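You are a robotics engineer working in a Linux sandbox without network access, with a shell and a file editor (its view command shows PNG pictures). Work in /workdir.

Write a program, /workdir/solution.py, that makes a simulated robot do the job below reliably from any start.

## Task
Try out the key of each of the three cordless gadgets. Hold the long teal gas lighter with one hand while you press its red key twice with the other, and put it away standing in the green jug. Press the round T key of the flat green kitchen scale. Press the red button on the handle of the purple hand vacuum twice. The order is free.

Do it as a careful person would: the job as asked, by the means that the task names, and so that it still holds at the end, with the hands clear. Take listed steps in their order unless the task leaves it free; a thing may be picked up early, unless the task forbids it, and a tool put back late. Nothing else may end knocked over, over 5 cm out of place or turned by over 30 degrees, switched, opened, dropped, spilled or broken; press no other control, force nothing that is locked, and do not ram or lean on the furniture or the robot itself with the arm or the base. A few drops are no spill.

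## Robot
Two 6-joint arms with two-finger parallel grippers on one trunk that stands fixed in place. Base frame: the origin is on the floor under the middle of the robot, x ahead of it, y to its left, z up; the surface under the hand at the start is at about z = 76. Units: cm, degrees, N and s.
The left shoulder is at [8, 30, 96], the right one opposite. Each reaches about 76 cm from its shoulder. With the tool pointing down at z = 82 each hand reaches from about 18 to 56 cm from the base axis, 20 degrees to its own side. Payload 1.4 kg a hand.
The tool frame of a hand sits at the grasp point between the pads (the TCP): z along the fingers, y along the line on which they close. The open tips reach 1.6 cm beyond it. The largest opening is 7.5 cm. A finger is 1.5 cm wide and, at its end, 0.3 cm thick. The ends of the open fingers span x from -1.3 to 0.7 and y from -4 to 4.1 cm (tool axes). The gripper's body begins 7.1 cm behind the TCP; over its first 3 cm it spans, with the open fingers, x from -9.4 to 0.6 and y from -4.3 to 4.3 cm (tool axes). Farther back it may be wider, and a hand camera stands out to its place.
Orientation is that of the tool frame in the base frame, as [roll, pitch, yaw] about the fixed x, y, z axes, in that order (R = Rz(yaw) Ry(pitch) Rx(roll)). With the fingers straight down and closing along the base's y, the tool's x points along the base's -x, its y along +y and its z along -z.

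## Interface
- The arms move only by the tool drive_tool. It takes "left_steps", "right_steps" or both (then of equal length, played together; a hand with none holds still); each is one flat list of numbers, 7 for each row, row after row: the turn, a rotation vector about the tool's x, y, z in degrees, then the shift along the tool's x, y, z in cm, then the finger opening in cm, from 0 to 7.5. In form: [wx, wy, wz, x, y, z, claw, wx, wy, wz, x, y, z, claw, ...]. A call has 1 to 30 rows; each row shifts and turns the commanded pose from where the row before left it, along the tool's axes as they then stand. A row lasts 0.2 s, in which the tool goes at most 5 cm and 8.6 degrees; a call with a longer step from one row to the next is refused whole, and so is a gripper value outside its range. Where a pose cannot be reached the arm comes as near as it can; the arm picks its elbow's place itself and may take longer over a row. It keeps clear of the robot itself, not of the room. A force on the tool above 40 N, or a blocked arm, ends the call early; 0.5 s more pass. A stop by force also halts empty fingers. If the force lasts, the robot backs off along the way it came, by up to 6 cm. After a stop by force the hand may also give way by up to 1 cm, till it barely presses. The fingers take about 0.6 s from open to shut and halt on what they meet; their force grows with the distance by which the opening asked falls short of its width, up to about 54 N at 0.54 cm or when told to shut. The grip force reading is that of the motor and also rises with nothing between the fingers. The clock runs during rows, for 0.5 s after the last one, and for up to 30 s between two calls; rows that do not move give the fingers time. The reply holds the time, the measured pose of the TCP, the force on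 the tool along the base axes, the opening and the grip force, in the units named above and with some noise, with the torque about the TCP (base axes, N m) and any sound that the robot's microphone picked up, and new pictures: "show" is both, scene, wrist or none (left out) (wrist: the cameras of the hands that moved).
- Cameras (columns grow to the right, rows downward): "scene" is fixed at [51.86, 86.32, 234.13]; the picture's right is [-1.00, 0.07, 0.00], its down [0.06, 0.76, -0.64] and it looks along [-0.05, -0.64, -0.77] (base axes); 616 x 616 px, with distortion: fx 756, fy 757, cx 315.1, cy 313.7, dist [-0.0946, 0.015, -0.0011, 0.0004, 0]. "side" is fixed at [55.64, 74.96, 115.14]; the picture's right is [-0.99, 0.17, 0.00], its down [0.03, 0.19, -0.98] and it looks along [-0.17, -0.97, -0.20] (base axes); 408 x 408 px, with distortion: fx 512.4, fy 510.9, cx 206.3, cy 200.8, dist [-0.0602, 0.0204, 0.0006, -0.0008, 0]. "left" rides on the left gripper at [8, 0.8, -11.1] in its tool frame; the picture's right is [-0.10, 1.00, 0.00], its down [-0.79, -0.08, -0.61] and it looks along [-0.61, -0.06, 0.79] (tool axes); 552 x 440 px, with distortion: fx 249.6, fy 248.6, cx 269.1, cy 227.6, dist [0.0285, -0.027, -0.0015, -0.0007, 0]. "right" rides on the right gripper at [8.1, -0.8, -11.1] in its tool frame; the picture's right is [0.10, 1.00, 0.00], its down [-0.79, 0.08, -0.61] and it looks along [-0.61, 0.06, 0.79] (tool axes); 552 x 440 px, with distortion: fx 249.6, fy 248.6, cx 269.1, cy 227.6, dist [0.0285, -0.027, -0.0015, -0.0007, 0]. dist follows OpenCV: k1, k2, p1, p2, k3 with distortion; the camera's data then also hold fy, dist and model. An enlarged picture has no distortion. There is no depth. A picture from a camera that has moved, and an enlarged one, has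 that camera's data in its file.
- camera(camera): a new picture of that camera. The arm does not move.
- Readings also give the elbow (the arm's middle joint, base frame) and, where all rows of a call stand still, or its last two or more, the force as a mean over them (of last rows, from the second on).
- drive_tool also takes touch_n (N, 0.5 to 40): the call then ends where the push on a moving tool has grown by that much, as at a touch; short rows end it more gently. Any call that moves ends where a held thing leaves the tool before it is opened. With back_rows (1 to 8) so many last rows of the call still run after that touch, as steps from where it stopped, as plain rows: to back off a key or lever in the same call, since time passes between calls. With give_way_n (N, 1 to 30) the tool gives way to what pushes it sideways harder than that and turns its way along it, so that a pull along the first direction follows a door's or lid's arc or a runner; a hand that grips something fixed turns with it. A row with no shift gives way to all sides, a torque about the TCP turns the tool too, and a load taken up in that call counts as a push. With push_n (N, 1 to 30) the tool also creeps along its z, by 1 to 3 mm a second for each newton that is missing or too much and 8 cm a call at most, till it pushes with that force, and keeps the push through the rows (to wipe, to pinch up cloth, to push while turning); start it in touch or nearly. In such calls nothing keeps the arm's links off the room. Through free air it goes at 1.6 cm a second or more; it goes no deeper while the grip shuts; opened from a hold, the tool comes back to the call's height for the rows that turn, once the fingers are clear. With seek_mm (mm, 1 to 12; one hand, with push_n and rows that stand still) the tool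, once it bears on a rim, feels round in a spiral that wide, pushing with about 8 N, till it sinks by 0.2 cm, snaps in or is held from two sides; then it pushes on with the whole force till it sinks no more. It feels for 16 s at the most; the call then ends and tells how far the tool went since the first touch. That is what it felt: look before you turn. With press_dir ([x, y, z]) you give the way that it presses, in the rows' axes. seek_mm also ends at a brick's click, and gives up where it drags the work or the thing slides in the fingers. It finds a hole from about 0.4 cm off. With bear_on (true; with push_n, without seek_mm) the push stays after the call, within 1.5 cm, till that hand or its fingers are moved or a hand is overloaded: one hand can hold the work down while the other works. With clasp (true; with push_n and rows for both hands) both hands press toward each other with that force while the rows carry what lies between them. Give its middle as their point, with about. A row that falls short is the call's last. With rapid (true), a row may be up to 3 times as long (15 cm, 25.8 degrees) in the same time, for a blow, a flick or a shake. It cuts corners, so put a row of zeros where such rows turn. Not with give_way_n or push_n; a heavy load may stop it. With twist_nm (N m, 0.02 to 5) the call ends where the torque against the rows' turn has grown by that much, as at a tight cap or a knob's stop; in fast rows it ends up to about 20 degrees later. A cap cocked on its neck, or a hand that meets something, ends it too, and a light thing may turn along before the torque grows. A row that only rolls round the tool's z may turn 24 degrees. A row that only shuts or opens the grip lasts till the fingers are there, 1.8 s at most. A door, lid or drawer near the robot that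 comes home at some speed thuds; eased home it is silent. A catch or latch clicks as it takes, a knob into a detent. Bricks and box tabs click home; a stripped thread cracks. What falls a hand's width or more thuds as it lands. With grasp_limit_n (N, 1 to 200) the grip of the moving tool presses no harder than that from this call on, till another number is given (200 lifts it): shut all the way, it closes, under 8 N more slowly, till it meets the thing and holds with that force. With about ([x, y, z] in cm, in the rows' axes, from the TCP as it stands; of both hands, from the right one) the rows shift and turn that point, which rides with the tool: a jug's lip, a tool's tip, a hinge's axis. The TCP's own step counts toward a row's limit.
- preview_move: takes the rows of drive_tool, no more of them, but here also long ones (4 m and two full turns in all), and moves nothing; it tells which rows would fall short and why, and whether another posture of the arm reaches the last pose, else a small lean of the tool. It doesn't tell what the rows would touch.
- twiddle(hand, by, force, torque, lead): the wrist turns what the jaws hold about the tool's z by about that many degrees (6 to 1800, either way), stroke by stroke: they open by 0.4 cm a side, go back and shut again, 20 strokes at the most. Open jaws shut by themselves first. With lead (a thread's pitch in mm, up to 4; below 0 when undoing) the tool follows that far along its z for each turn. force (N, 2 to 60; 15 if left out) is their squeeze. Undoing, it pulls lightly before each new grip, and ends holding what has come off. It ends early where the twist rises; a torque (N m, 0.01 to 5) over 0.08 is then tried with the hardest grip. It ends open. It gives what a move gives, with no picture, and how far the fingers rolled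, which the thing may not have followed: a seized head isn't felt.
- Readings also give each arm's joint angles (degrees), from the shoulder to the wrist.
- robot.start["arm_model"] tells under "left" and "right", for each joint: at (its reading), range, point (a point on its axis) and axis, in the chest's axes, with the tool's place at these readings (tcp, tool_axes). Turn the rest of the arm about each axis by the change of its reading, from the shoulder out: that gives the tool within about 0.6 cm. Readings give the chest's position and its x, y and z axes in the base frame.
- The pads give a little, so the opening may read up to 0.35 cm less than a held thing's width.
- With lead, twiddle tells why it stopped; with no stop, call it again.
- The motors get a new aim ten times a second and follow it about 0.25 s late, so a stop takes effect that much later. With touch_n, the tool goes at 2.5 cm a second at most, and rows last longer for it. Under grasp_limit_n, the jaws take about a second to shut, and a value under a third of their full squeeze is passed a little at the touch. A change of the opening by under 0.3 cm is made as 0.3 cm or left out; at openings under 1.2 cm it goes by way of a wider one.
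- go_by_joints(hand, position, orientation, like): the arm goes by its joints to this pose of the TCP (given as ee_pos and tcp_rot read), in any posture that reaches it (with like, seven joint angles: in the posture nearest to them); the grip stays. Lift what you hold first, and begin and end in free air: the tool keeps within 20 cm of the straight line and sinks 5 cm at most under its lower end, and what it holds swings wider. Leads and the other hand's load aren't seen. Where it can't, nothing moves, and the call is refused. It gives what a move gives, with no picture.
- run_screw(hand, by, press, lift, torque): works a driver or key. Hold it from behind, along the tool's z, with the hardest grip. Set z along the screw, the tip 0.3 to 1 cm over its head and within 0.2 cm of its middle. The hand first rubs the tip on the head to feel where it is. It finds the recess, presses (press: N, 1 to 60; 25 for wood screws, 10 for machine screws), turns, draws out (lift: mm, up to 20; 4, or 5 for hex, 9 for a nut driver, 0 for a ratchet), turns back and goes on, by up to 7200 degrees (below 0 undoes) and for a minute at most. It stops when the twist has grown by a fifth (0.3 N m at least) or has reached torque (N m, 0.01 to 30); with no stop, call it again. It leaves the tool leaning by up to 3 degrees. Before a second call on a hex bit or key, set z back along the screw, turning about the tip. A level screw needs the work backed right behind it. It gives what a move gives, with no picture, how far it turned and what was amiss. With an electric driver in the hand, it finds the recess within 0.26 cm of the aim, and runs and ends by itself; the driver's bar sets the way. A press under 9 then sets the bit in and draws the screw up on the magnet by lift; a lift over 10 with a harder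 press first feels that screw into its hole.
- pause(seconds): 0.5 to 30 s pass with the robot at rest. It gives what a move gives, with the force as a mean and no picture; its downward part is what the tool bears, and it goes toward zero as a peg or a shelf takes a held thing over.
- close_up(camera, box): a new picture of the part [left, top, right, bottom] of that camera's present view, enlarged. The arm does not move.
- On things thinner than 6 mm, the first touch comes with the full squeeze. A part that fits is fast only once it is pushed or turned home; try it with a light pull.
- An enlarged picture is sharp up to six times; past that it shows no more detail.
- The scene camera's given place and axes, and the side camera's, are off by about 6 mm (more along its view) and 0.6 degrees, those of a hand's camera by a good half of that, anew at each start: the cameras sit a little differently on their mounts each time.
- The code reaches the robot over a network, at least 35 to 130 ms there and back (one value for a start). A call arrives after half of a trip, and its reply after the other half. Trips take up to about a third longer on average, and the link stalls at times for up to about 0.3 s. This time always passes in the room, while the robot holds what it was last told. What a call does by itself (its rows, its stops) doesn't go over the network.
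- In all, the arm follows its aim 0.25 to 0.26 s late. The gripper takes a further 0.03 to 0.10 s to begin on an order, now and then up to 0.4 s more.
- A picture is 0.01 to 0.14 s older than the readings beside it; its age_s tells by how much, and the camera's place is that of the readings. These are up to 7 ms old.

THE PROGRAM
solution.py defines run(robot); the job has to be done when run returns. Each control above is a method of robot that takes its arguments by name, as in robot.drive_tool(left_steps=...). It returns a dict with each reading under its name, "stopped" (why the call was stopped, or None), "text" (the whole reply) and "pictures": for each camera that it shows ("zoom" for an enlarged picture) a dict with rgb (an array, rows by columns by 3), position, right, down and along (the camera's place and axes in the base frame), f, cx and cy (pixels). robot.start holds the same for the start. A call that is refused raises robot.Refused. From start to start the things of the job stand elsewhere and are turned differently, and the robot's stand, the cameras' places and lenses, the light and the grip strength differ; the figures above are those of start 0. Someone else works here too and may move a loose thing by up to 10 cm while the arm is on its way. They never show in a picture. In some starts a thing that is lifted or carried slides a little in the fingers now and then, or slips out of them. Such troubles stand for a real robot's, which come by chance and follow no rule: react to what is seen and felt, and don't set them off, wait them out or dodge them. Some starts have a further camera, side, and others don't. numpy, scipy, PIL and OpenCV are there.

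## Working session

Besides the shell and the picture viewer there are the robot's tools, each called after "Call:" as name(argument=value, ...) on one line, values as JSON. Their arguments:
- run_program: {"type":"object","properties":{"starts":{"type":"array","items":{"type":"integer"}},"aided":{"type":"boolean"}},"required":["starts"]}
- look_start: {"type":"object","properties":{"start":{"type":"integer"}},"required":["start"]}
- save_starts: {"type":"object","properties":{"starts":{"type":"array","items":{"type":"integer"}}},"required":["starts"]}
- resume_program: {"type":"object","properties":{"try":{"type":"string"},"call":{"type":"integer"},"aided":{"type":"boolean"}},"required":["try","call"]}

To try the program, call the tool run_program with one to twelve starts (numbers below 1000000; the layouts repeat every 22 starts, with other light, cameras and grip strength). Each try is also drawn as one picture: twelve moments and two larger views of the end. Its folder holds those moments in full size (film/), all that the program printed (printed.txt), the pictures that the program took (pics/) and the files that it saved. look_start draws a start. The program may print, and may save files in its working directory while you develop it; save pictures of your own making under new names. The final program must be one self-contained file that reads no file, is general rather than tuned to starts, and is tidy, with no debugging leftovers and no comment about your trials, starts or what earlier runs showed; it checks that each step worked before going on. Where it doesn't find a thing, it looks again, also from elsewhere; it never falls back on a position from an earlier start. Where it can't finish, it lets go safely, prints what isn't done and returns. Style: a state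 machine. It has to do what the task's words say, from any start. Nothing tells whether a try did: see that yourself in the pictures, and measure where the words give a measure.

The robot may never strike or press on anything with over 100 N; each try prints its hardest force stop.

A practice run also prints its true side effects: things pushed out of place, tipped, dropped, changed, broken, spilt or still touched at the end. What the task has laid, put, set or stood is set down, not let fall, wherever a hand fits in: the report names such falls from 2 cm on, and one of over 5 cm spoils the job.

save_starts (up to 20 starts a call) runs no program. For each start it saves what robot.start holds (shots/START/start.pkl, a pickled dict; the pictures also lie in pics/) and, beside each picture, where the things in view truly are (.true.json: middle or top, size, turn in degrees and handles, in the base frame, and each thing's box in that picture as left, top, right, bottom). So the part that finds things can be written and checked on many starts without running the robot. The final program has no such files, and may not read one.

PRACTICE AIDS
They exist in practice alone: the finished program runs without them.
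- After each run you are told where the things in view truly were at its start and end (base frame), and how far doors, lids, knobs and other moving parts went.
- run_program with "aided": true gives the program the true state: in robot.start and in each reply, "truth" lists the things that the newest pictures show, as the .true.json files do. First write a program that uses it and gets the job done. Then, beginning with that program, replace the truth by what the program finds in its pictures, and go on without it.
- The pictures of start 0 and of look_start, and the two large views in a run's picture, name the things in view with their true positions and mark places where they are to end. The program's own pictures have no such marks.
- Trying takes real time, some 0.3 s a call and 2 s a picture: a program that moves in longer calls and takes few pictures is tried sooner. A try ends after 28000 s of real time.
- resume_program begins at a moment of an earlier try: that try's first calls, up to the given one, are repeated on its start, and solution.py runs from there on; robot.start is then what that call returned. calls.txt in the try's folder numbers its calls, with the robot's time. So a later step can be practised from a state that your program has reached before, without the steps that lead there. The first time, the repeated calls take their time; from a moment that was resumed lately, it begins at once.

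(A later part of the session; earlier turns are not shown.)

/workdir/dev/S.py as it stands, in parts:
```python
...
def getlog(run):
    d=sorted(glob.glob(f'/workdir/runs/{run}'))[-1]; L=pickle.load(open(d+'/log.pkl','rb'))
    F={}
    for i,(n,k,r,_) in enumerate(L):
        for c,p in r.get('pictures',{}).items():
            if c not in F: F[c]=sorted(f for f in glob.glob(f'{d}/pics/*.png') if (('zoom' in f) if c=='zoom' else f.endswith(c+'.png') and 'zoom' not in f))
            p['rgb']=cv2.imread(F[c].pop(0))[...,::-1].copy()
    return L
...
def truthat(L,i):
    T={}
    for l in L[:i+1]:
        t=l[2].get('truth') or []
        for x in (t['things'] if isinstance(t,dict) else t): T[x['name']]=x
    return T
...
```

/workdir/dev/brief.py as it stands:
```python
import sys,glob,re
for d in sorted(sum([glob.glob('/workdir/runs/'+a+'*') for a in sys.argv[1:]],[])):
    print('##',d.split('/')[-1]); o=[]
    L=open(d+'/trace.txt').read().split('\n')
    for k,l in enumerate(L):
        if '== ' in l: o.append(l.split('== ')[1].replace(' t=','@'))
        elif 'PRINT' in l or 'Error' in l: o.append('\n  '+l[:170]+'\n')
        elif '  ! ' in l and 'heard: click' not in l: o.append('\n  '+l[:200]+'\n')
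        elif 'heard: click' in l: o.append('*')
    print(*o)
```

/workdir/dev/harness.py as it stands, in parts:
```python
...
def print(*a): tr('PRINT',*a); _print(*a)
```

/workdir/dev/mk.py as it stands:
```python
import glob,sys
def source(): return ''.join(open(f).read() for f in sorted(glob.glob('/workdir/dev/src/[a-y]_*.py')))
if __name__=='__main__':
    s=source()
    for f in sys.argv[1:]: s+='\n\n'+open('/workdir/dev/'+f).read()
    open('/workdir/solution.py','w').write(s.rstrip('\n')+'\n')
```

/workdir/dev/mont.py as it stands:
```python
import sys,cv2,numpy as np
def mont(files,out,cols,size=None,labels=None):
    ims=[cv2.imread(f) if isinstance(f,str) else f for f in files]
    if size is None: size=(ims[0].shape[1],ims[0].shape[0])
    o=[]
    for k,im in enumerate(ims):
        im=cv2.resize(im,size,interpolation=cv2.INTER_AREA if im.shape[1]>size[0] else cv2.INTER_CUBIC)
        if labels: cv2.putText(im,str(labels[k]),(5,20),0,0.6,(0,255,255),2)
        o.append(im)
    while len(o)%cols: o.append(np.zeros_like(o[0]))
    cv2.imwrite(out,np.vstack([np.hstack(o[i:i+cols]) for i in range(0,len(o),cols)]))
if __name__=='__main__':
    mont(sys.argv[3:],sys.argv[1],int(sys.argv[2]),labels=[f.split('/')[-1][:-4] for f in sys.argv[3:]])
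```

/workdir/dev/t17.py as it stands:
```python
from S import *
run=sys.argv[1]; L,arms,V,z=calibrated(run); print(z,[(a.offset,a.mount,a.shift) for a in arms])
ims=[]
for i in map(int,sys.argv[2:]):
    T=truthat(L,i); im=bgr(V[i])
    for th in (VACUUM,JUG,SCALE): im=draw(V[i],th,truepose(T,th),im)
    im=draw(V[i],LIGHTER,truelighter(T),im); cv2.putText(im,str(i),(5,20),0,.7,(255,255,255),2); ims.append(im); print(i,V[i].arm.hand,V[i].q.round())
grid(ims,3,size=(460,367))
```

Call:
run_program(starts=[0,2,3,20], aided=true)

```text
start 0: the program ran to its end; ended at 375 s after 226 calls; force stops 0; side effects: none; picture: runs/013_start0/film.png
truly, at the start (base frame, cm): gas lighter middle [51.7, -24.2, 77.5], turned 107.0 degrees; lighter trigger middle [52.9, -28.0, 79.4], slid to -0.0 (shut 0.0, open 0.4); jug middle [62.3, -54.8, 84.0], turned 72.0 degrees; kitchen scale tare button middle [47.5, 1.9, 77.4], slid to -0.0 (shut 0.0, open 0.2); hand vacuum power button middle [66.3, -25.6, 91.2], slid to -0.0 (shut 0.0, open 0.2); capsule lid middle [59.0, 38.3, 100.1], turned to -0.0 degrees (shut 0.0, open 100.0); coffee machine middle [65.7, 37.7, 87.6], turned -95.0 degrees; hand vacuum middle [67.0, -17.6, 83.6], turned -95.0 degrees; coffee key middle [68.1, 33.9, 96.5], slid to -0.0 (shut 0.0, open 0.4); kitchen scale middle [54.0, 5.3, 76.6], turned -95.0 degrees; water tank middle [75.7, 36.7, 86.7], turned -95.0 degrees; coffee machine cord middle [76.4, 27.6, 77.4]; toaster cancel button middle [63.1, 61.1, 79.8], slid to -0.0 (shut 0.0, open 0.2); coffee machine plug middle [81.0, 22.7, 86.0], turned -98.0 degrees; toaster browning dial middle [69.0, 60.1, 79.8], turned to 100.0 degrees (shut 0.0, open 250.0); sixth sideboard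 door middle [46.5, -17.4, 46.5], turned to 0.0 degrees (shut 0.0, open 95.0)
truly, at the end (base frame, cm): gas lighter middle [62.6, -52.4, 88.3], turned -23.0 degrees; lighter trigger middle [60.0, -51.4, 91.7], slid to -0.0 (shut 0.0, open 0.4); jug middle [62.3, -54.8, 84.0], turned 72.0 degrees; kitchen scale tare button middle [47.5, 1.9, 77.4], slid to -0.0 (shut 0.0, open 0.2); hand vacuum power button middle [66.3, -25.6, 91.2], slid to -0.0 (shut 0.0, open 0.2); capsule lid middle [59.0, 38.3, 100.1], turned to -0.0 degrees (shut 0.0, open 100.0); coffee key middle [68.1, 33.9, 96.5], slid to -0.0 (shut 0.0, open 0.4); coffee machine middle [65.7, 37.7, 87.6], turned -95.0 degrees; hand vacuum middle [67.0, -17.6, 83.6], turned -95.0 degrees; kitchen scale middle [54.0, 5.3, 76.6], turned -95.0 degrees; water tank middle [75.7, 36.7, 86.7], turned -95.0 degrees
truly, parts that move: lighter trigger slides from 0 (shut) to 4 (open) mm: -0 at the start, -0 to -0 on the way, -0 at the end; kitchen scale tare button slides from 0 (shut) to 2 (open) mm: -0 at the start, -0 to 2 on the way, -0 at the end; hand vacuum power button slides from 0 (shut) to 2 (open) mm: -0 at the start, -0 to 2 on the way, -0 at the end; capsule lid turns from 0 (shut) to 100 (open) degrees: -0 at the start, -0 to -0 on the way, -0 at the end; coffee key slides from 0 (shut) to 4 (open) mm: -0 at the start, -0 to -0 on the way, -0 at the end; toaster cancel button slides from 0 (shut) to 2 (open) mm: -0 at the start, -0 to -0 on the way, -0 at the end; toaster browning dial turns from 0 (shut) to 250 (open) degrees: 100 at the start, 100 to 100 on the way, 100 at the end; sixth sideboard door turns from 0 (shut) to 95 (open) degrees: 0 at the start, 0 to 0 on the way, 0 at the end
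pick_up: a move ended early: stopped in row 4 (right hand): the held thing left the tool; the commanded pose is now the measured one
try_lighter: the held lighter is not plain to see
try_lighter: the held lighter is not plain to see
try_lighter: the held lighter is not plain to see
try_lighter: the held lighter is not plain to see
try_lighter: the held lighter is not plain to see
Not done: the lighter's key still needs 2 press(es).

start 2: the program ran to its end; ended at 307 s after 144 calls; force stops 0; side effects: none; picture: runs/013_start2/film.png
truly, at the start (base frame, cm): gas lighter middle [50.6, -23.0, 77.5], turned 92.0 degrees; lighter trigger middle [50.8, -27.0, 79.4], slid to -0.0 (shut 0.0, open 0.4); jug middle [47.2, -54.0, 84.0], turned 47.0 degrees; kitchen scale tare button middle [42.5, 0.7, 77.4], slid to -0.0 (shut 0.0, open 0.2); hand vacuum power button middle [61.3, -26.8, 91.2], slid to -0.0 (shut 0.0, open 0.2); hand vacuum middle [62.0, -18.8, 83.6], turned -95.0 degrees; capsule lid middle [54.0, 38.3, 100.1], turned to -0.0 degrees (shut 0.0, open 100.0); coffee machine middle [60.7, 37.7, 87.6], turned -95.0 degrees; coffee key middle [63.1, 33.9, 96.5], slid to -0.0 (shut 0.0, open 0.4); kitchen scale middle [49.0, 4.1, 76.6], turned -95.0 degrees; water tank middle [70.7, 36.7, 86.7], turned -95.0 degrees; toaster cancel button middle [58.1, 61.1, 79.8], slid to -0.0 (shut 0.0, open 0.2); coffee machine cord middle [71.4, 27.6, 77.4]; sixth sideboard door middle [41.5, -17.4, 46.5], turned to 0.0 degrees (shut 0.0, open 95.0)
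truly, at the end (base frame, cm): gas lighter middle [50.2, -23.0, 77.5], turned 88.0 degrees; lighter trigger middle [50.0, -27.0, 79.4], slid to -0.0 (shut 0.0, open 0.4); jug middle [48.6, -46.8, 84.0], turned 43.0 degrees; kitchen scale tare button middle [42.5, 0.7, 77.4], slid to -0.0 (shut 0.0, open 0.2); hand vacuum power button middle [61.3, -26.8, 91.2], slid to -0.0 (shut 0.0, open 0.2); capsule lid middle [54.0, 38.3, 100.1], turned to -0.0 degrees (shut 0.0, open 100.0); hand vacuum middle [62.0, -18.8, 83.6], turned -95.0 degrees; coffee machine middle [60.7, 37.7, 87.6], turned -95.0 degrees; coffee key middle [63.1, 33.9, 96.5], slid to -0.0 (shut 0.0, open 0.4); kitchen scale middle [49.0, 4.1, 76.6], turned -95.0 degrees
truly, parts that move: lighter trigger slides from 0 (shut) to 4 (open) mm: -0 at the start, -0 to -0 on the way, -0 at the end; kitchen scale tare button slides from 0 (shut) to 2 (open) mm: -0 at the start, -0 to 2 on the way, -0 at the end; hand vacuum power button slides from 0 (shut) to 2 (open) mm: -0 at the start, -0 to 2 on the way, -0 at the end; capsule lid turns from 0 (shut) to 100 (open) degrees: -0 at the start, -0 to -0 on the way, -0 at the end; coffee key slides from 0 (shut) to 4 (open) mm: -0 at the start, -0 to -0 on the way, -0 at the end; toaster cancel button slides from 0 (shut) to 2 (open) mm: -0 at the start, -0 to -0 on the way, -0 at the end; sixth sideboard door turns from 0 (shut) to 95 (open) degrees: 0 at the start, 0 to 0 on the way, 0 at the end; fifth sideboard door turns from 0 (shut) to 95 (open) degrees: 0 at the start, 0 to 0 on the way, 0 at the end
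shift: no place to lay the lighter
shift: no place to lay the lighter
shift: no place to lay the lighter
shift: no place to lay the lighter
shift: no place to lay the lighter
shift: no place to lay the lighter
shift: no place to lay the lighter
shift: no place to lay the lighter
shift: no place to lay the lighter
shift: no place to lay the lighter
shift: no place to lay the lighter
shift: no place to lay the lighter
shift: no place to lay the lighter
shift: no place to lay the lighter
shift: no place to lay the lighter
shift: no place to lay the lighter
Not done: the lighter's key still needs 2 press(es).
Not done: the lighter is not standing in the jug.

start 3: the program ran to its end; ended at 286 s after 178 calls; force stops 0; side effects: none; picture: runs/013_start3/film.png
truly, at the start (base frame, cm): gas lighter middle [53.3, -30.5, 77.5], turned -71.0 degrees; lighter trigger middle [52.0, -26.7, 79.4], slid to -0.0 (shut 0.0, open 0.4); jug middle [49.7, -52.3, 84.0], turned 4.0 degrees; kitchen scale tare button middle [47.5, -1.1, 77.4], slid to -0.0 (shut 0.0, open 0.2); hand vacuum power button middle [66.3, -28.6, 91.2], slid to -0.0 (shut 0.0, open 0.2); capsule lid middle [59.0, 38.3, 100.1], turned to -0.0 degrees (shut 0.0, open 100.0); right larder door middle [4.5, -78.7, 99.4], turned to 0.0 degrees (shut 0.0, open 88.0); coffee machine middle [65.7, 37.7, 87.6], turned -95.0 degrees; kitchen scale middle [54.0, 2.3, 76.6], turned -95.0 degrees; water tank middle [75.7, 36.7, 86.7], turned -95.0 degrees; coffee machine cord middle [76.4, 27.6, 77.4]; toaster cancel button middle [63.1, 61.1, 79.8], slid to -0.0 (shut 0.0, open 0.2); coffee machine plug middle [81.0, 22.7, 86.0], turned -98.0 degrees; toaster browning dial middle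 [69.0, 60.1, 79.8], turned to 100.0 degrees (shut 0.0, open 250.0); fifth sideboard door middle [50.0, 19.7, 46.5], turned to 0.0 degrees (shut 0.0, open 95.0); pea can middle [22.2, -89.5, 123.4], turned -175.0 degrees
truly, at the end (base frame, cm): gas lighter middle [51.8, -51.7, 88.0], turned -23.0 degrees; lighter trigger middle [48.9, -50.6, 91.2], slid to -0.0 (shut 0.0, open 0.4); jug middle [49.7, -52.3, 84.0], turned 4.0 degrees; kitchen scale tare button middle [47.5, -1.1, 77.4], slid to -0.0 (shut 0.0, open 0.2); hand vacuum power button middle [66.3, -28.6, 91.2], slid to -0.0 (shut 0.0, open 0.2); capsule lid middle [59.0, 38.3, 100.1], turned to -0.0 degrees (shut 0.0, open 100.0); coffee key middle [68.1, 33.9, 96.5], slid to -0.0 (shut 0.0, open 0.4); coffee machine middle [65.7, 37.7, 87.6], turned -95.0 degrees; hand vacuum middle [67.0, -20.6, 83.6], turned -95.0 degrees; kitchen scale middle [54.0, 2.3, 76.6], turned -95.0 degrees; water tank middle [75.7, 36.7, 86.7], turned -95.0 degrees
truly, parts that move: lighter trigger slides from 0 (shut) to 4 (open) mm: -0 at the start, -0 to -0 on the way, -0 at the end; kitchen scale tare button slides from 0 (shut) to 2 (open) mm: -0 at the start, -0 to 2 on the way, -0 at the end; hand vacuum power button slides from 0 (shut) to 2 (open) mm: -0 at the start, -0 to 2 on the way, -0 at the end; capsule lid turns from 0 (shut) to 100 (open) degrees: -0 at the start, -0 to -0 on the way, -0 at the end; right larder door turns from 0 (shut) to 88 (open) degrees: 0 at the start, 0 to 0 on the way, 0 at the end; toaster cancel button slides from 0 (shut) to 2 (open) mm: -0 at the start, -0 to -0 on the way, -0 at the end; toaster browning dial turns from 0 (shut) to 250 (open) degrees: 100 at the start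, 100 to 100 on the way, 100 at the end; fifth sideboard door turns from 0 (shut) to 95 (open) degrees: 0 at the start, 0 to 0 on the way, 0 at the end
try_lighter: the held lighter is not plain to see
try_lighter: the held lighter is not plain to see
try_lighter: the held lighter is not plain to see
try_lighter: the held lighter is not plain to see
try_lighter: the held lighter is not plain to see
Not done: the lighter's key still needs 2 press(es).

start 20: the program ran to its end; ended at 298 s after 195 calls; force stops 0; side effects: none; picture: runs/013_start20/film.png
truly, at the start (base frame, cm): gas lighter middle [55.4, -18.6, 77.5], turned 58.0 degrees; lighter trigger middle [53.3, -22.0, 79.4], slid to -0.0 (shut 0.0, open 0.4); jug middle [67.3, -50.1, 84.0], turned 93.0 degrees; kitchen scale tare button middle [52.5, 2.9, 77.4], slid to -0.0 (shut 0.0, open 0.2); hand vacuum power button middle [71.3, -24.6, 91.2], slid to -0.0 (shut 0.0, open 0.2); capsule lid middle [64.0, 38.3, 100.1], turned to -0.0 degrees (shut 0.0, open 100.0); coffee machine middle [70.7, 37.7, 87.6], turned -95.0 degrees; kitchen scale middle [59.0, 6.3, 76.6], turned -95.0 degrees; hand vacuum middle [72.0, -16.6, 83.6], turned -95.0 degrees; coffee key middle [73.1, 33.9, 96.5], slid to -0.0 (shut 0.0, open 0.4); cup middle [57.9, -47.1, 58.5], turned -95.0 degrees; water tank middle [80.7, 36.7, 86.7], turned -95.0 degrees; toaster cancel button middle [68.1, 61.1, 79.8], slid to -0.0 (shut 0.0, open 0.2); coffee machine cord middle [81.4, 27.6, 77.4]
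truly, at the end (base frame, cm): gas lighter middle [67.1, -48.0, 88.0], turned -13.0 degrees; lighter trigger middle [64.0, -47.2, 91.1], slid to -0.0 (shut 0.0, open 0.4); jug middle [67.3, -50.1, 84.0], turned 93.0 degrees; kitchen scale tare button middle [52.5, 2.9, 77.4], slid to -0.0 (shut 0.0, open 0.2); hand vacuum power button middle [71.3, -24.6, 91.2], slid to -0.0 (shut 0.0, open 0.2); capsule lid middle [64.0, 38.3, 100.1], turned to -0.0 degrees (shut 0.0, open 100.0); coffee key middle [73.1, 33.9, 96.5], slid to -0.0 (shut 0.0, open 0.4); coffee machine middle [70.7, 37.7, 87.6], turned -95.0 degrees; kitchen scale middle [59.0, 6.3, 76.6], turned -95.0 degrees; hand vacuum middle [72.0, -16.6, 83.6], turned -95.0 degrees
truly, parts that move: lighter trigger slides from 0 (shut) to 4 (open) mm: -0 at the start, -0 to -0 on the way, -0 at the end; kitchen scale tare button slides from 0 (shut) to 2 (open) mm: -0 at the start, -0 to 2 on the way, -0 at the end; hand vacuum power button slides from 0 (shut) to 2 (open) mm: -0 at the start, -0 to 2 on the way, -0 at the end; capsule lid turns from 0 (shut) to 100 (open) degrees: -0 at the start, -0 to -0 on the way, -0 at the end; coffee key slides from 0 (shut) to 4 (open) mm: -0 at the start, -0 to -0 on the way, -0 at the end; toaster cancel button slides from 0 (shut) to 2 (open) mm: -0 at the start, -0 to -0 on the way, -0 at the end; fifth sideboard door turns from 0 (shut) to 95 (open) degrees: 0 at the start, 0 to 0 on the way, 0 at the end; sixth sideboard door turns from 0 (shut) to 95 (open) degrees: 0 at the start, 0 to 0 on the way, 0 at the end
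pick_up: no free way for the right arm
try_lighter: the held lighter is not plain to see
try_lighter: the held lighter is not plain to see
try_lighter: the held lighter is not plain to see
try_lighter: the held lighter is not plain to see
try_lighter: the held lighter is not plain to see
Not done: the lighter's key still needs 2 press(es).
```

```bash
cd /workdir/dev; python3 brief.py 013 | cut -c1-160 | head -70; awk '/== pick_up/{p=1} p' ../runs/013_start0/trace.txt | cut -c1-200 | head -60
```

```text
## 013_start0
survey@0 try_vacuum@38 * * * try_scale@95 * pick_up@126 
  [101]   ! stopped in row 4 (right hand): the held thing left the tool; the commanded pose is now the measured one ['stopped in row 4 (right hand): the held th
 
  [101] PRINT pick_up: a move ended early: stopped in row 4 (right hand): the held thing left the tool; the commanded pose is now the measured one
 recover@166 pick_up@168 shift@212 pick_up@224 try_lighter@267 
  [166] PRINT try_lighter: the held lighter is not plain to see
 recover@281 try_lighter@282 
  [170] PRINT try_lighter: the held lighter is not plain to see
 recover@285 try_lighter@287 
  [174] PRINT try_lighter: the held lighter is not plain to see
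 recover@290 try_lighter@291 
  [178] PRINT try_lighter: the held lighter is not plain to see
 recover@294 try_lighter@296 
  [182] PRINT try_lighter: the held lighter is not plain to see
 recover@298 stow@300 verify@360 finish@366 
  [226] PRINT Not done: the lighter's key still needs 2 press(es).

## 013_start2
survey@0 try_vacuum@36 * * try_scale@88 * pick_up@118 shift@156 
  [105] PRINT shift: no place to lay the lighter
 recover@156 try_lighter@161 shift@163 
  [107] PRINT shift: no place to lay the lighter
 recover@163 try_lighter@170 shift@172 
  [109] PRINT shift: no place to lay the lighter
 recover@172 try_lighter@179 shift@180 
  [111] PRINT shift: no place to lay the lighter
 recover@180 try_lighter@188 shift@189 
  [113] PRINT shift: no place to lay the lighter
 recover@189 try_lighter@197 shift@198 
  [115] PRINT shift: no place to lay the lighter
 recover@198 try_lighter@205 shift@207 
  [117] PRINT shift: no place to lay the lighter
 recover@207 try_lighter@214 shift@216 
  [119] PRINT shift: no place to lay the lighter
 recover@216 try_lighter@223 shift@224 
  [121] PRINT shift: no place to lay the lighter
 recover@224 try_lighter@232 shift@233 
  [123] PRINT shift: no place to lay the lighter
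 recover@233 try_lighter@241 shift@242 
  [125] PRINT shift: no place to lay the lighter
 recover@242 try_lighter@250 shift@251 
  [127] PRINT shift: no place to lay the lighter
 recover@251 try_lighter@258 shift@260 
  [129] PRINT shift: no place to lay the lighter
 recover@260 try_lighter@267 shift@268 
  [131] PRINT shift: no place to lay the lighter
 recover@268 try_lighter@276 shift@277 
  [133] PRINT shift: no place to lay the lighter
 recover@277 try_lighter@284 shift@286 
  [135] PRINT shift: no place to lay the lighter
 finish@286 
  [144] PRINT Not done: the lighter's key still needs 2 press(es).
 
  [144] PRINT Not done: the lighter is not standing in the jug.

## 013_start20
survey@0 try_vacuum@37 * * try_scale@96 * pick_up@126 
  [94] PRINT pick_up: no free way for the right arm
 recover@152 pick_up@155 try_lighter@188 
  [128] PRINT try_lighter: the held lighter is not plain to see
 recover@202 try_lighter@206 
  [139] PRINT try_lighter: the held lighter is not plain to see
 recover@214 try_lighter@215 
  [143] PRINT try_lighter: the held lighter is not plain to see
 recover@218 try_lighter@220 
  [147] PRINT try_lighter: the held lighter is not plain to see
 recover@222 try_lighter@224 
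  [151] PRINT try_lighter: the held lighter is not plain to see
 recover@226 stow@228 verify@283 finish@289 
[81] == pick_up t=126
[86]     fit jug 1 [[9, 15]]
[86]   at jug [ 62.89 -52.74  92.13] yaw -106 up [0. 0. 1.] | err [-0.13 -0.17  0.13] true -108.0
[89]     fit lighter 1 [[24, 24], [24, 24]]
[89]   at lighter [ 53.25 -27.86  79.97] yaw 107 up [0. 0. 1.] | err [0.35 0.14 0.17] true (107.0, 0)
[90]   grip Grip(lean=10, slant=0, side=-1, back=2.5)
[94]     fit lighter 1 [[13, 24], [16, 24]]
[94]   at lighter [ 53.   -27.85  79.74] yaw 108 up [0. 0. 1.] | err [ 0.1   0.15 -0.06] true (107.0, 0)
[101]   ! stopped in row 4 (right hand): the held thing left the tool; the commanded pose is now the measured one ['stopped in row 4 (right hand): the held thing left the tool; the commanded pose is n
[101] PRINT pick_up: a move ended early: stopped in row 4 (right hand): the held thing left the tool; the commanded pose is now the measured one
[101] == recover t=166
[102] == pick_up t=168
[107]     fit jug 1 [[14, 20]]
[107]   at jug [ 63.14 -52.66  92.08] yaw -104 up [0. 0. 1.] | err [ 0.12 -0.1   0.08] true -108.0
[110]     fit lighter 1 [[24, 24], [24, 24]]
[110]   at lighter [ 51.94 -28.37  80.01] yaw 121 up [-0.  0.  1.] | err [0.44 0.03 0.21] true (121.0, 0)
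[111]   grip Grip(lean=-20, slant=0, side=-1, back=2.5)
[115]     fit lighter 1 [[24, 24], [24, 24]]
[115]   at lighter [ 51.63 -28.26  79.72] yaw 121 up [ 0. -0.  1.] | err [ 0.13  0.14 -0.08] true (121.0, 0)
[125]     fit lighter 1 [[12, 12], [0, 0]]
[125]   hold [-1.8   0.13 -2.07] [-35.41   0.25 174.92] gap 2.34 lighter [ 51.49 -28.39  83.59] yaw 123 up [ 0.04 -0.04  1.  ] | err [-0.02 -0.09 -0.11] true (122.0, 0)
[125] == shift t=212
[128]     fit lighter 1 [[12, 12], [0, 0]]
[128]   hold [-1.8   0.12 -2.08] [-35.05   0.17 175.3 ] gap 2.34 lighter [ 49.22 -23.99  83.9 ] yaw 100 up [ 0. -0.  1.] | err [-0.07  0.09 -0.2 ] true (99.0, 2)
[132]   at lighter [ 49.23 -24.    79.9 ] yaw 100 up [0. 0. 1.] | err [-0.07  0.2   0.1 ] true (99.0, 0)
[133] == pick_up t=224
[138]     fit jug 1 [[14, 20]]
[138]   at jug [ 63.12 -52.74  92.1 ] yaw -101 up [0. 0. 1.] | err [ 0.09 -0.18  0.1 ] true -108.0
[141]     fit lighter 1 [[24, 24], [24, 24]]
[141]   at lighter [ 49.7  -24.12  79.97] yaw 98 up [0. 0. 1.] | err [0.4  0.08 0.17] true (99.0, 0)
[142]   grip Grip(lean=30, slant=0, side=1, back=2.5)
[146]     fit lighter 1 [[24, 24], [24, 24]]
[146]   at lighter [ 49.34 -24.26  79.8 ] yaw 99 up [ 0. -0.  1.] | err [ 0.04 -0.06  0.  ] true (99.0, 0)
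[156]     fit lighter 1 [[12, 12], [24, 24]]
[156]   hold [ 3.09  0.03 -0.13] [ -0.14 -28.04  -1.66] gap 2.34 lighter [ 49.32 -24.29  83.9 ] yaw 101 up [-0.   -0.03  1.  ] | err [ 0.11  0.01 -0.  ] true (99.0, 1)
[156] == try_lighter t=267
[160]     fit lighter 1 [[12, 12], [24, 24]]
[160]   hold [ 2.99 -0.   -0.08] [  0.91 -26.7   -2.45] gap 2.34 lighter [ 53.33 -15.17  83.95] yaw 91 up [-0.15 -0.02  0.99] | err [0.19 0.12 0.05] true (88.0, 8)
[166]     fit lighter 1 [[5, 5], [24, 24]]
[166]     fit lighter 1 [[2, 2], [24, 24]]
[166]     fit lighter 1 [[6, 6], [24, 24]]
[166]     fit lighter 1 [[1, 1], [24, 24]]
[166]     fit lighter 1 [[1, 6], [24, 24]]
[166] PRINT try_lighter: the held lighter is not plain to see
[166] == recover t=281
[167] == try_lighter t=282
[170]     fit lighter 1 [[4, 4], [24, 24]]
[170]     fit lighter 1 [[2, 2], [24, 24]]
[170]     fit lighter 1 [[5, 5], [24, 24]]
[170]     fit lighter 1 [[1, 1], [24, 24]]
[170]     fit lighter 1 [[1, 6], [24, 24]]
[170] PRINT try_lighter: the held lighter is not plain to see
[170] == recover t=285
[171] == try_lighter t=287
[174]     fit lighter 1 [[3, 3], [24, 24]]
[174]     fit lighter 1 [[2, 2], [24, 24]]
[174]     fit lighter 1 [[5, 5], [24, 24]]
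[174]     fit lighter 1 [[1, 1], [24, 24]]
[174]     fit lighter 1 [[1, 6], [24, 24]]
[174] PRINT try_lighter: the held lighter is not plain to see
```

```bash
cd /workdir/dev; sed -n 1,50p ../runs/013_start0/trace.txt | cut -c1-170; python3 - <<'E'
from S import *
L=getlog('013_start0')
for i in range(94,103):
    r=L[i][2]; T=truthat(L,i); print(i,L[i][0],r.get('right_ee_pos'),r.get('right_finger_gap'),r.get('right_finger_force'),r.get('right_contact_force'),T['gas lighter']['centre'],T['gas lighter']['yaw'],T['gas lighter']['tilt'])
E
python3 t17.py 013_start0 94 110 125 160 165 166
```

```text
[0] == survey t=0
[31]   at vacuum [ 66.3  -25.53  91.69] yaw 81 up [0.01 0.   1.  ] | err [-0.    0.07  0.29] true 85.0
[31]   at scale [47.62  1.91 77.63] yaw -5 up [-0. -0.  1.] | err [0.12 0.01 0.13] true -5.0
[31]   at lighter [ 53.08 -27.94  80.09] yaw 107 up [0. 0. 1.] | err [0.18 0.06 0.29] true (107.0, 0)
[31]   at jug [ 62.63 -52.47  91.99] yaw 113 up [-0. -0.  1.] | err [-0.39  0.1  -0.01] true -108.0
[31] == try_vacuum t=38
[37]     fit vacuum 1 [[14, 20], [24, 24]]
[37]   at vacuum [ 66.56 -25.53  91.57] yaw 83 up [0.01 0.   1.  ] | err [0.26 0.07 0.17] true 85.0
[38]     fit vacuum 1 [[24, 24]]
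[38]   key vacuum [ 66.53 -25.48  91.45] yaw 83 up [0.01 0.   1.  ] | err [0.23 0.12 0.05] true 85.0
[39]     off [-0.    0.15  1.01] F [-8.4, -0.9, -0.3] key [ 66.53 -25.48  91.45] clicks 0
[40]     off [ 0.09 -0.16  0.8 ] F [-4.5, 0.7, 0.4] key [ 66.53 -25.48  91.45] clicks 0
[41]     off [-0.02 -0.14  0.68] F [-3.5, 0.5, 1.2] key [ 66.53 -25.48  91.45] clicks 0
[42]     off [-0.04  0.01  0.06] F [-1.0, -0.9, 1.1] key [ 66.53 -25.48  91.45] clicks 0
[42]    push
[43]     off [-0.05  0.13 -0.25] F [-0.4, 0.6, 1.5] key [ 66.53 -25.48  91.45] clicks 0
[44]   ! None ['heard: click']
[44]     off [-0.    0.18 -0.44] F [-5.9, -1.1, 1.3] key [ 66.53 -25.48  91.45] clicks 1
[45]     off [ 0.01  0.15 -0.61] F [4.1, 1.5, 5.3] key [ 66.53 -25.48  91.45] clicks 1
[46]     off [ 0.03  0.15 -0.62] F [1.4, 1.1, 7.1] key [ 66.53 -25.48  91.45] clicks 1
[47]     off [ 0.05  0.03 -0.14] F [-5.9, -1.2, -1.3] key [ 66.53 -25.48  91.45] clicks 1
[48]     off [-0.04  0.31  1.58] F [0.9, 0.1, -1.4] key [ 66.53 -25.48  91.45] clicks 1
[52]     fit vacuum 1 [[14, 21], [24, 24]]
[52]   at vacuum [ 66.57 -25.44  91.55] yaw 82 up [0.01 0.   1.  ] | err [0.27 0.16 0.15] true 85.0
[53]     fit vacuum 1 [[24, 24]]
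[53]   key vacuum [ 66.57 -25.39  91.45] yaw 82 up [0.01 0.   1.  ] | err [0.27 0.21 0.05] true 85.0
[54]     off [-0.01 -0.01  1.69] F [-4.0, -0.4, -0.5] key [ 66.57 -25.39  91.45] clicks 1
[55]     off [ 0.02 -0.2   1.25] F [-5.2, -1.2, 0.3] key [ 66.57 -25.39  91.45] clicks 1
[56]     off [-0.02  0.01  0.32] F [1.3, -0.2, 1.3] key [ 66.57 -25.39  91.45] clicks 1
[57]     off [-0.04  0.08 -0.11] F [-7.5, -2.3, -1.3] key [ 66.57 -25.39  91.45] clicks 1
[57]    push
[58]   ! None ['heard: click']
[58]     off [-0.04  0.16 -0.22] F [0.3, -0.1, 1.6] key [ 66.57 -25.39  91.45] clicks 2
[59]   ! None ['heard: click']
[59]     off [-0.03  0.13 -0.48] F [1.3, 0.4, 4.4] key [ 66.57 -25.39  91.45] clicks 3
[60]     off [ 0.07  0.16 -0.58] F [1.0, -0.9, 6.0] key [ 66.57 -25.39  91.45] clicks 3
[61]     off [0.08 0.07 0.07] F [4.7, 1.2, 0.9] key [ 66.57 -25.39  91.45] clicks 3
[62]     off [-0.02  0.35  1.42] F [2.5, 0.4, -1.7] key [ 66.57 -25.39  91.45] clicks 3
[63] == try_scale t=95
[69]     fit scale 1 [[15, 15], [24, 24]]
[69]   at scale [47.56  1.84 77.5 ] yaw -5 up [-0. -0.  1.] | err [ 0.06 -0.06  0.  ] true -5.0
[70]     fit scale 1 [[24, 24]]
[70]   key scale [47.57  1.84 77.59] yaw -5 up [-0. -0.  1.] | err [ 0.07 -0.06  0.09] true -5.0
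[71]     off [-0.28  0.08  1.03] F [-3.0, 2.9, 1.2] key [47.57  1.84 77.59] clicks 3
[72]     off [ 0.14 -0.17  0.6 ] F [-4.8, 3.9, 1.1] key [47.57  1.84 77.59] clicks 3
[73]     off [ 0.11 -0.08  0.45] F [-1.4, 1.8, 1.8] key [47.57  1.84 77.59] clicks 3
[74]     off [-0.01 -0.07  0.16] F [-1.1, 1.1, 1.5] key [47.57  1.84 77.59] clicks 3
[75]     off [-0.04 -0.02  0.  ] F [-3.8, 3.5, 1.7] key [47.57  1.84 77.59] clicks 3
[75]    push
[76]   ! None ['heard: click']
94 camera None None None None [51.7, -24.2, 77.5] 107.0 0
95 drive_tool [53.92, -30.1, 81.19] 5.48 0.1 [0.6, 0.8, 0.7] [51.7, -24.2, 77.5] 107.0 0
96 drive_tool [53.92, -30.06, 80.08] 5.48 0.1 [-1.5, 0.3, 2.0] [51.7, -24.2, 77.5] 107.0 0
97 drive_tool [54.06, -30.13, 79.05] 5.48 0.1 [-1.9, 1.5, 1.7] [51.7, -24.2, 77.5] 107.0 0
98 drive_tool [54.02, -30.12, 79.04] 3.56 0.2 [-4.0, 0.2, 1.1] [51.7, -24.2, 77.5] 107.0 0
99 drive_tool [54.02, -30.18, 79.03] 2.34 54.1 [-2.8, 1.0, 0.9] [51.7, -24.2, 77.5] 107.0 0
100 drive_tool [53.82, -30.1, 80.58] 2.34 54.2 [3.5, 0.7, -2.8] [51.4, -24.2, 78.9] 107.0 1
101 drive_tool [53.94, -30.04, 82.86] 0.0 41.4 [-0.1, -0.5, -1.6] [49.5, -25.0, 77.5] 121.0 0
102 pause [53.92, -30.07, 82.76] 0.0 40.9 [-0.5, -0.2, 0.0] [49.5, -25.0, 77.5] 121.0 0
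76.14684996695973 [(array([ 0.03,  0.23, -0.52, -0.81,  1.74,  1.25]), array([-0.04,  0.24, -0.17, -0.19, -0.24, -0.22]), array([-0.5 , -0.39,  0.14])), (array([ 0.18,  0.18, -0.28,  4.93,  0.16,  2.65]), array([-0.07,  0.13, -0.89, -0.2 , -0.31, -0.41]), array([ 2.  , -0.26, -0.3 ]))]
94 right [   2.   48.   72.   58.   80. -109.]
110 right [ 2.  2. 97. 50. 90. -2.]
125 right [  12.   37.   97.   34.  109. -113.]
160 right [ 1. 43. 91. 31. 62. 91.]Traceback (most recent call last):
  File "/workdir/dev/t17.py", line 5, in <module>
    T=truthat(L,i); im=bgr(V[i])
                           ~^^^
KeyError: 165
```

View /workdir/dev/m1.png

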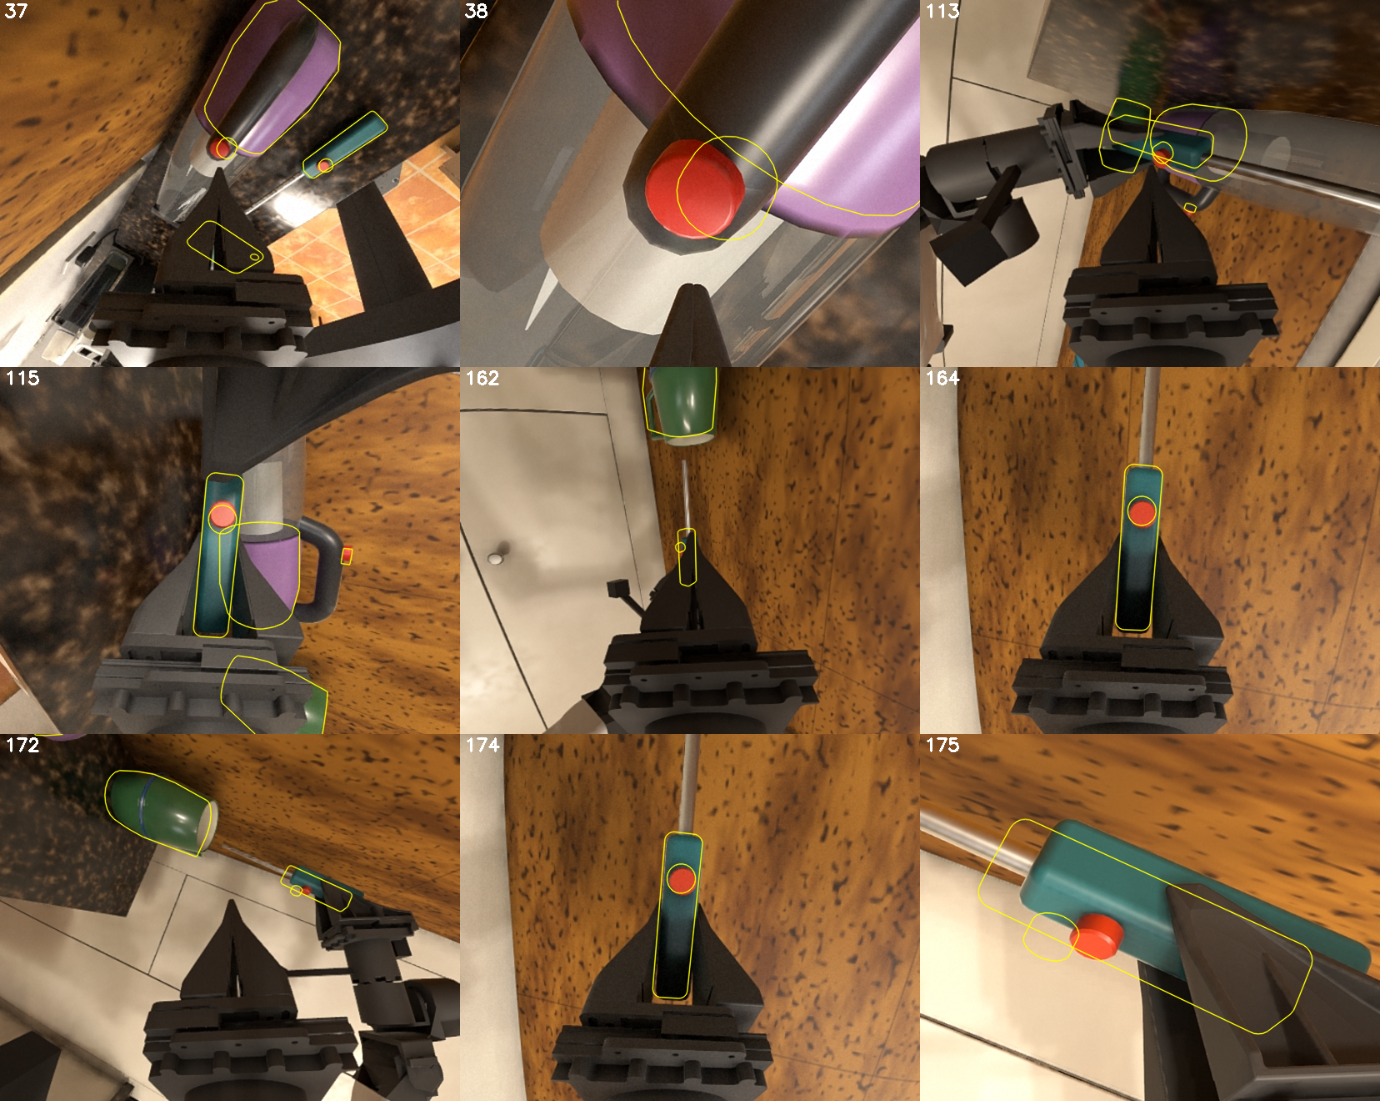

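```bash
cd /workdir/dev; python3 - <<'E'
from S import *
L=getlog('013_start0')
for i in range(56,63):
    r=L[i][2]; T=truthat(L,i); print(i,r.get('time'),r.get('right_ee_pos'),r.get('right_joint angles'),r.get('right_contact_force'),len(L[i][1].get('right_steps',[]))//7,[l for l in r['text'].split('\n') if 'heard' in l],'truth' in r, T['hand vacuum power button'].get('now'))
print(T['hand vacuum power button']); print(T['hand vacuum']); print(L[58][2]['text']); print(list(L[58][2]))
for i in (38,53,69): print(i,truthat(L,i)['hand vacuum power button'],truthat(L,i)['hand vacuum'])
E
python3 t17.py 013_start0 94 110 125 160 164 166
```

```text
56 83.4 [65.96, -24.87, 95.03] [9.8, 47.3, 0.0, 54.4, 43.8, 92.5, -87.9] [1.3, -0.2, 1.3] 4 [] True -0.0
57 84.7 [65.9, -24.86, 94.61] [9.8, 47.8, 0.0, 54.2, 44.1, 92.5, -87.8] [-7.5, -2.3, -1.3] 3 [] True 0.0
58 85.9 [65.88, -24.84, 94.56] [9.8, 48.2, 0.0, 53.5, 44.9, 92.4, -87.8] [0.3, -0.1, 1.6] 3 ['heard: click'] True 0.01
59 87.5 [65.91, -24.79, 94.27] [9.8, 48.3, 0.0, 53.9, 44.4, 92.4, -87.7] [1.3, 0.4, 4.4] 5 ['heard: click'] True 0.2
60 89.2 [65.88, -24.75, 94.16] [9.9, 48.5, 0.0, 53.7, 44.6, 92.4, -87.9] [1.0, -0.9, 6.0] 5 [] True 0.2
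61 91.0 [65.95, -24.84, 94.81] [9.9, 48.1, 0.0, 53.2, 44.9, 92.7, -87.8] [4.7, 1.2, 0.9] 5 [] True -0.0
62 92.9 [65.64, -24.84, 96.17] [9.8, 46.3, 0.0, 53.7, 45.4, 92.5, -87.7] [2.5, 0.4, -1.7] 6 [] True -0.0
{'name': 'hand vacuum power button', 'centre': [66.3, -25.6, 91.2], 'handles': [[66.3, -25.6, 91.4]], 'moves': 'slides', 'axis': [0.0, -0.02, -1.0], 'now': -0.0, 'shut_open': [0.0, 0.2]}
{'name': 'hand vacuum', 'centre': [67.0, -17.6, 83.6], 'size': [38.1, 10.4, 15.4], 'yaw': -95.0, 'tilt': 1, 'foot_top_z': [75.6, 91.6], 'handles': [[65.9, -29.9, 89.8]]}
time: 85.9
left_ee_pos: [35.92, 30.1, 101.55]
left_tcp_rot: [-179.9, 10.1, 179.9]
left_contact_force: [3.1, -0.3, 0.6]
left_wrist_torque: [0.05, 0.01, 0.0]
left_finger_gap: 7.49
left_finger_force: 0.0
left_joint angles: [-0.2, 6.7, 0.0, 88.4, 74.7, 89.8, -0.3]
left_elbow: [11.09, 30.01, 122.2]
right_ee_pos: [65.88, -24.84, 94.56]
right_tcp_rot: [-146.4, -0.8, -83.4]
right_contact_force: [0.3, -0.1, 1.6]
right_wrist_torque: [-0.01, 0.02, 0.05]
right_finger_gap: 0.0
right_finger_force: 40.0
right_joint angles: [9.8, 48.2, 0.0, 53.5, 44.9, 92.4, -87.8]
right_elbow: [27.38, -26.3, 113.6]
right joints allow a turn about the tool's z of: [50.0, -30.0]
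chest position: [0.01, 0.02, 96.01]
chest axes: [[1.0, 0.0, 0.0], [0.0, 1.0, 0.0], [0.0, 0.0, 1.0]]
heard: click
['stopped', 'text', 'time', 'left_ee_pos', 'left_tcp_rot', 'left_contact_force', 'left_wrist_torque', 'left_finger_gap', 'left_finger_force', 'left_joint angles', 'left_elbow', 'right_ee_pos', 'right_tcp_rot', 'right_contact_force', 'right_wrist_torque', 'right_finger_gap', 'right_finger_force', 'right_joint angles', 'right_elbow', "right joints allow a turn about the tool's z of", 'chest position', 'chest axes', 'heard', 'truth', 'pictures']
38 {'name': 'hand vacuum power button', 'centre': [66.3, -25.6, 91.2], 'handles': [[66.3, -25.6, 91.4]], 'moves': 'slides', 'axis': [0.0, -0.02, -1.0], 'now': -0.0, 'shut_open': [0.0, 0.2]} {'name': 'hand vacuum', 'centre': [67.0, -17.6, 83.6], 'size': [38.1, 10.4, 15.4], 'yaw': -95.0, 'tilt': 1, 'foot_top_z': [75.6, 91.6], 'handles': [[65.9, -29.9, 89.8]]}
53 {'name': 'hand vacuum power button', 'centre': [66.3, -25.6, 91.2], 'handles': [[66.3, -25.6, 91.4]], 'moves': 'slides', 'axis': [0.0, -0.02, -1.0], 'now': -0.0, 'shut_open': [0.0, 0.2]} {'name': 'hand vacuum', 'centre': [67.0, -17.6, 83.6], 'size': [38.1, 10.4, 15.4], 'yaw': -95.0, 'tilt': 1, 'foot_top_z': [75.6, 91.6], 'handles': [[65.9, -29.9, 89.8]]}
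69 {'name': 'hand vacuum power button', 'centre': [66.3, -25.6, 91.2], 'handles': [[66.3, -25.6, 91.4]], 'moves': 'slides', 'axis': [0.0, -0.02, -1.0], 'now': -0.0, 'shut_open': [0.0, 0.2]} {'name': 'hand vacuum', 'centre': [67.0, -17.6, 83.6], 'size': [38.1, 10.4, 15.4], 'yaw': -95.0, 'tilt': 1, 'foot_top_z': [75.6, 91.6], 'handles': [[65.9, -29.9, 89.8]]}
76.14684996695973 [(array([ 0.03,  0.23, -0.52, -0.81,  1.74,  1.25]), array([-0.04,  0.24, -0.17, -0.19, -0.24, -0.22]), array([-0.5 , -0.39,  0.14])), (array([ 0.18,  0.18, -0.28,  4.93,  0.16,  2.65]), array([-0.07,  0.13, -0.89, -0.2 , -0.31, -0.41]), array([ 2.  , -0.26, -0.3 ]))]
94 right [   2.   48.   72.   58.   80. -109.]
110 right [ 2.  2. 97. 50. 90. -2.]
125 right [  12.   37.   97.   34.  109. -113.]
160 right [ 1. 43. 91. 31. 62. 91.]
164 left [34. 52. 74.  4. 69. 64.]
166 right [ 1. 43. 91. 31. 62. 91.]
```

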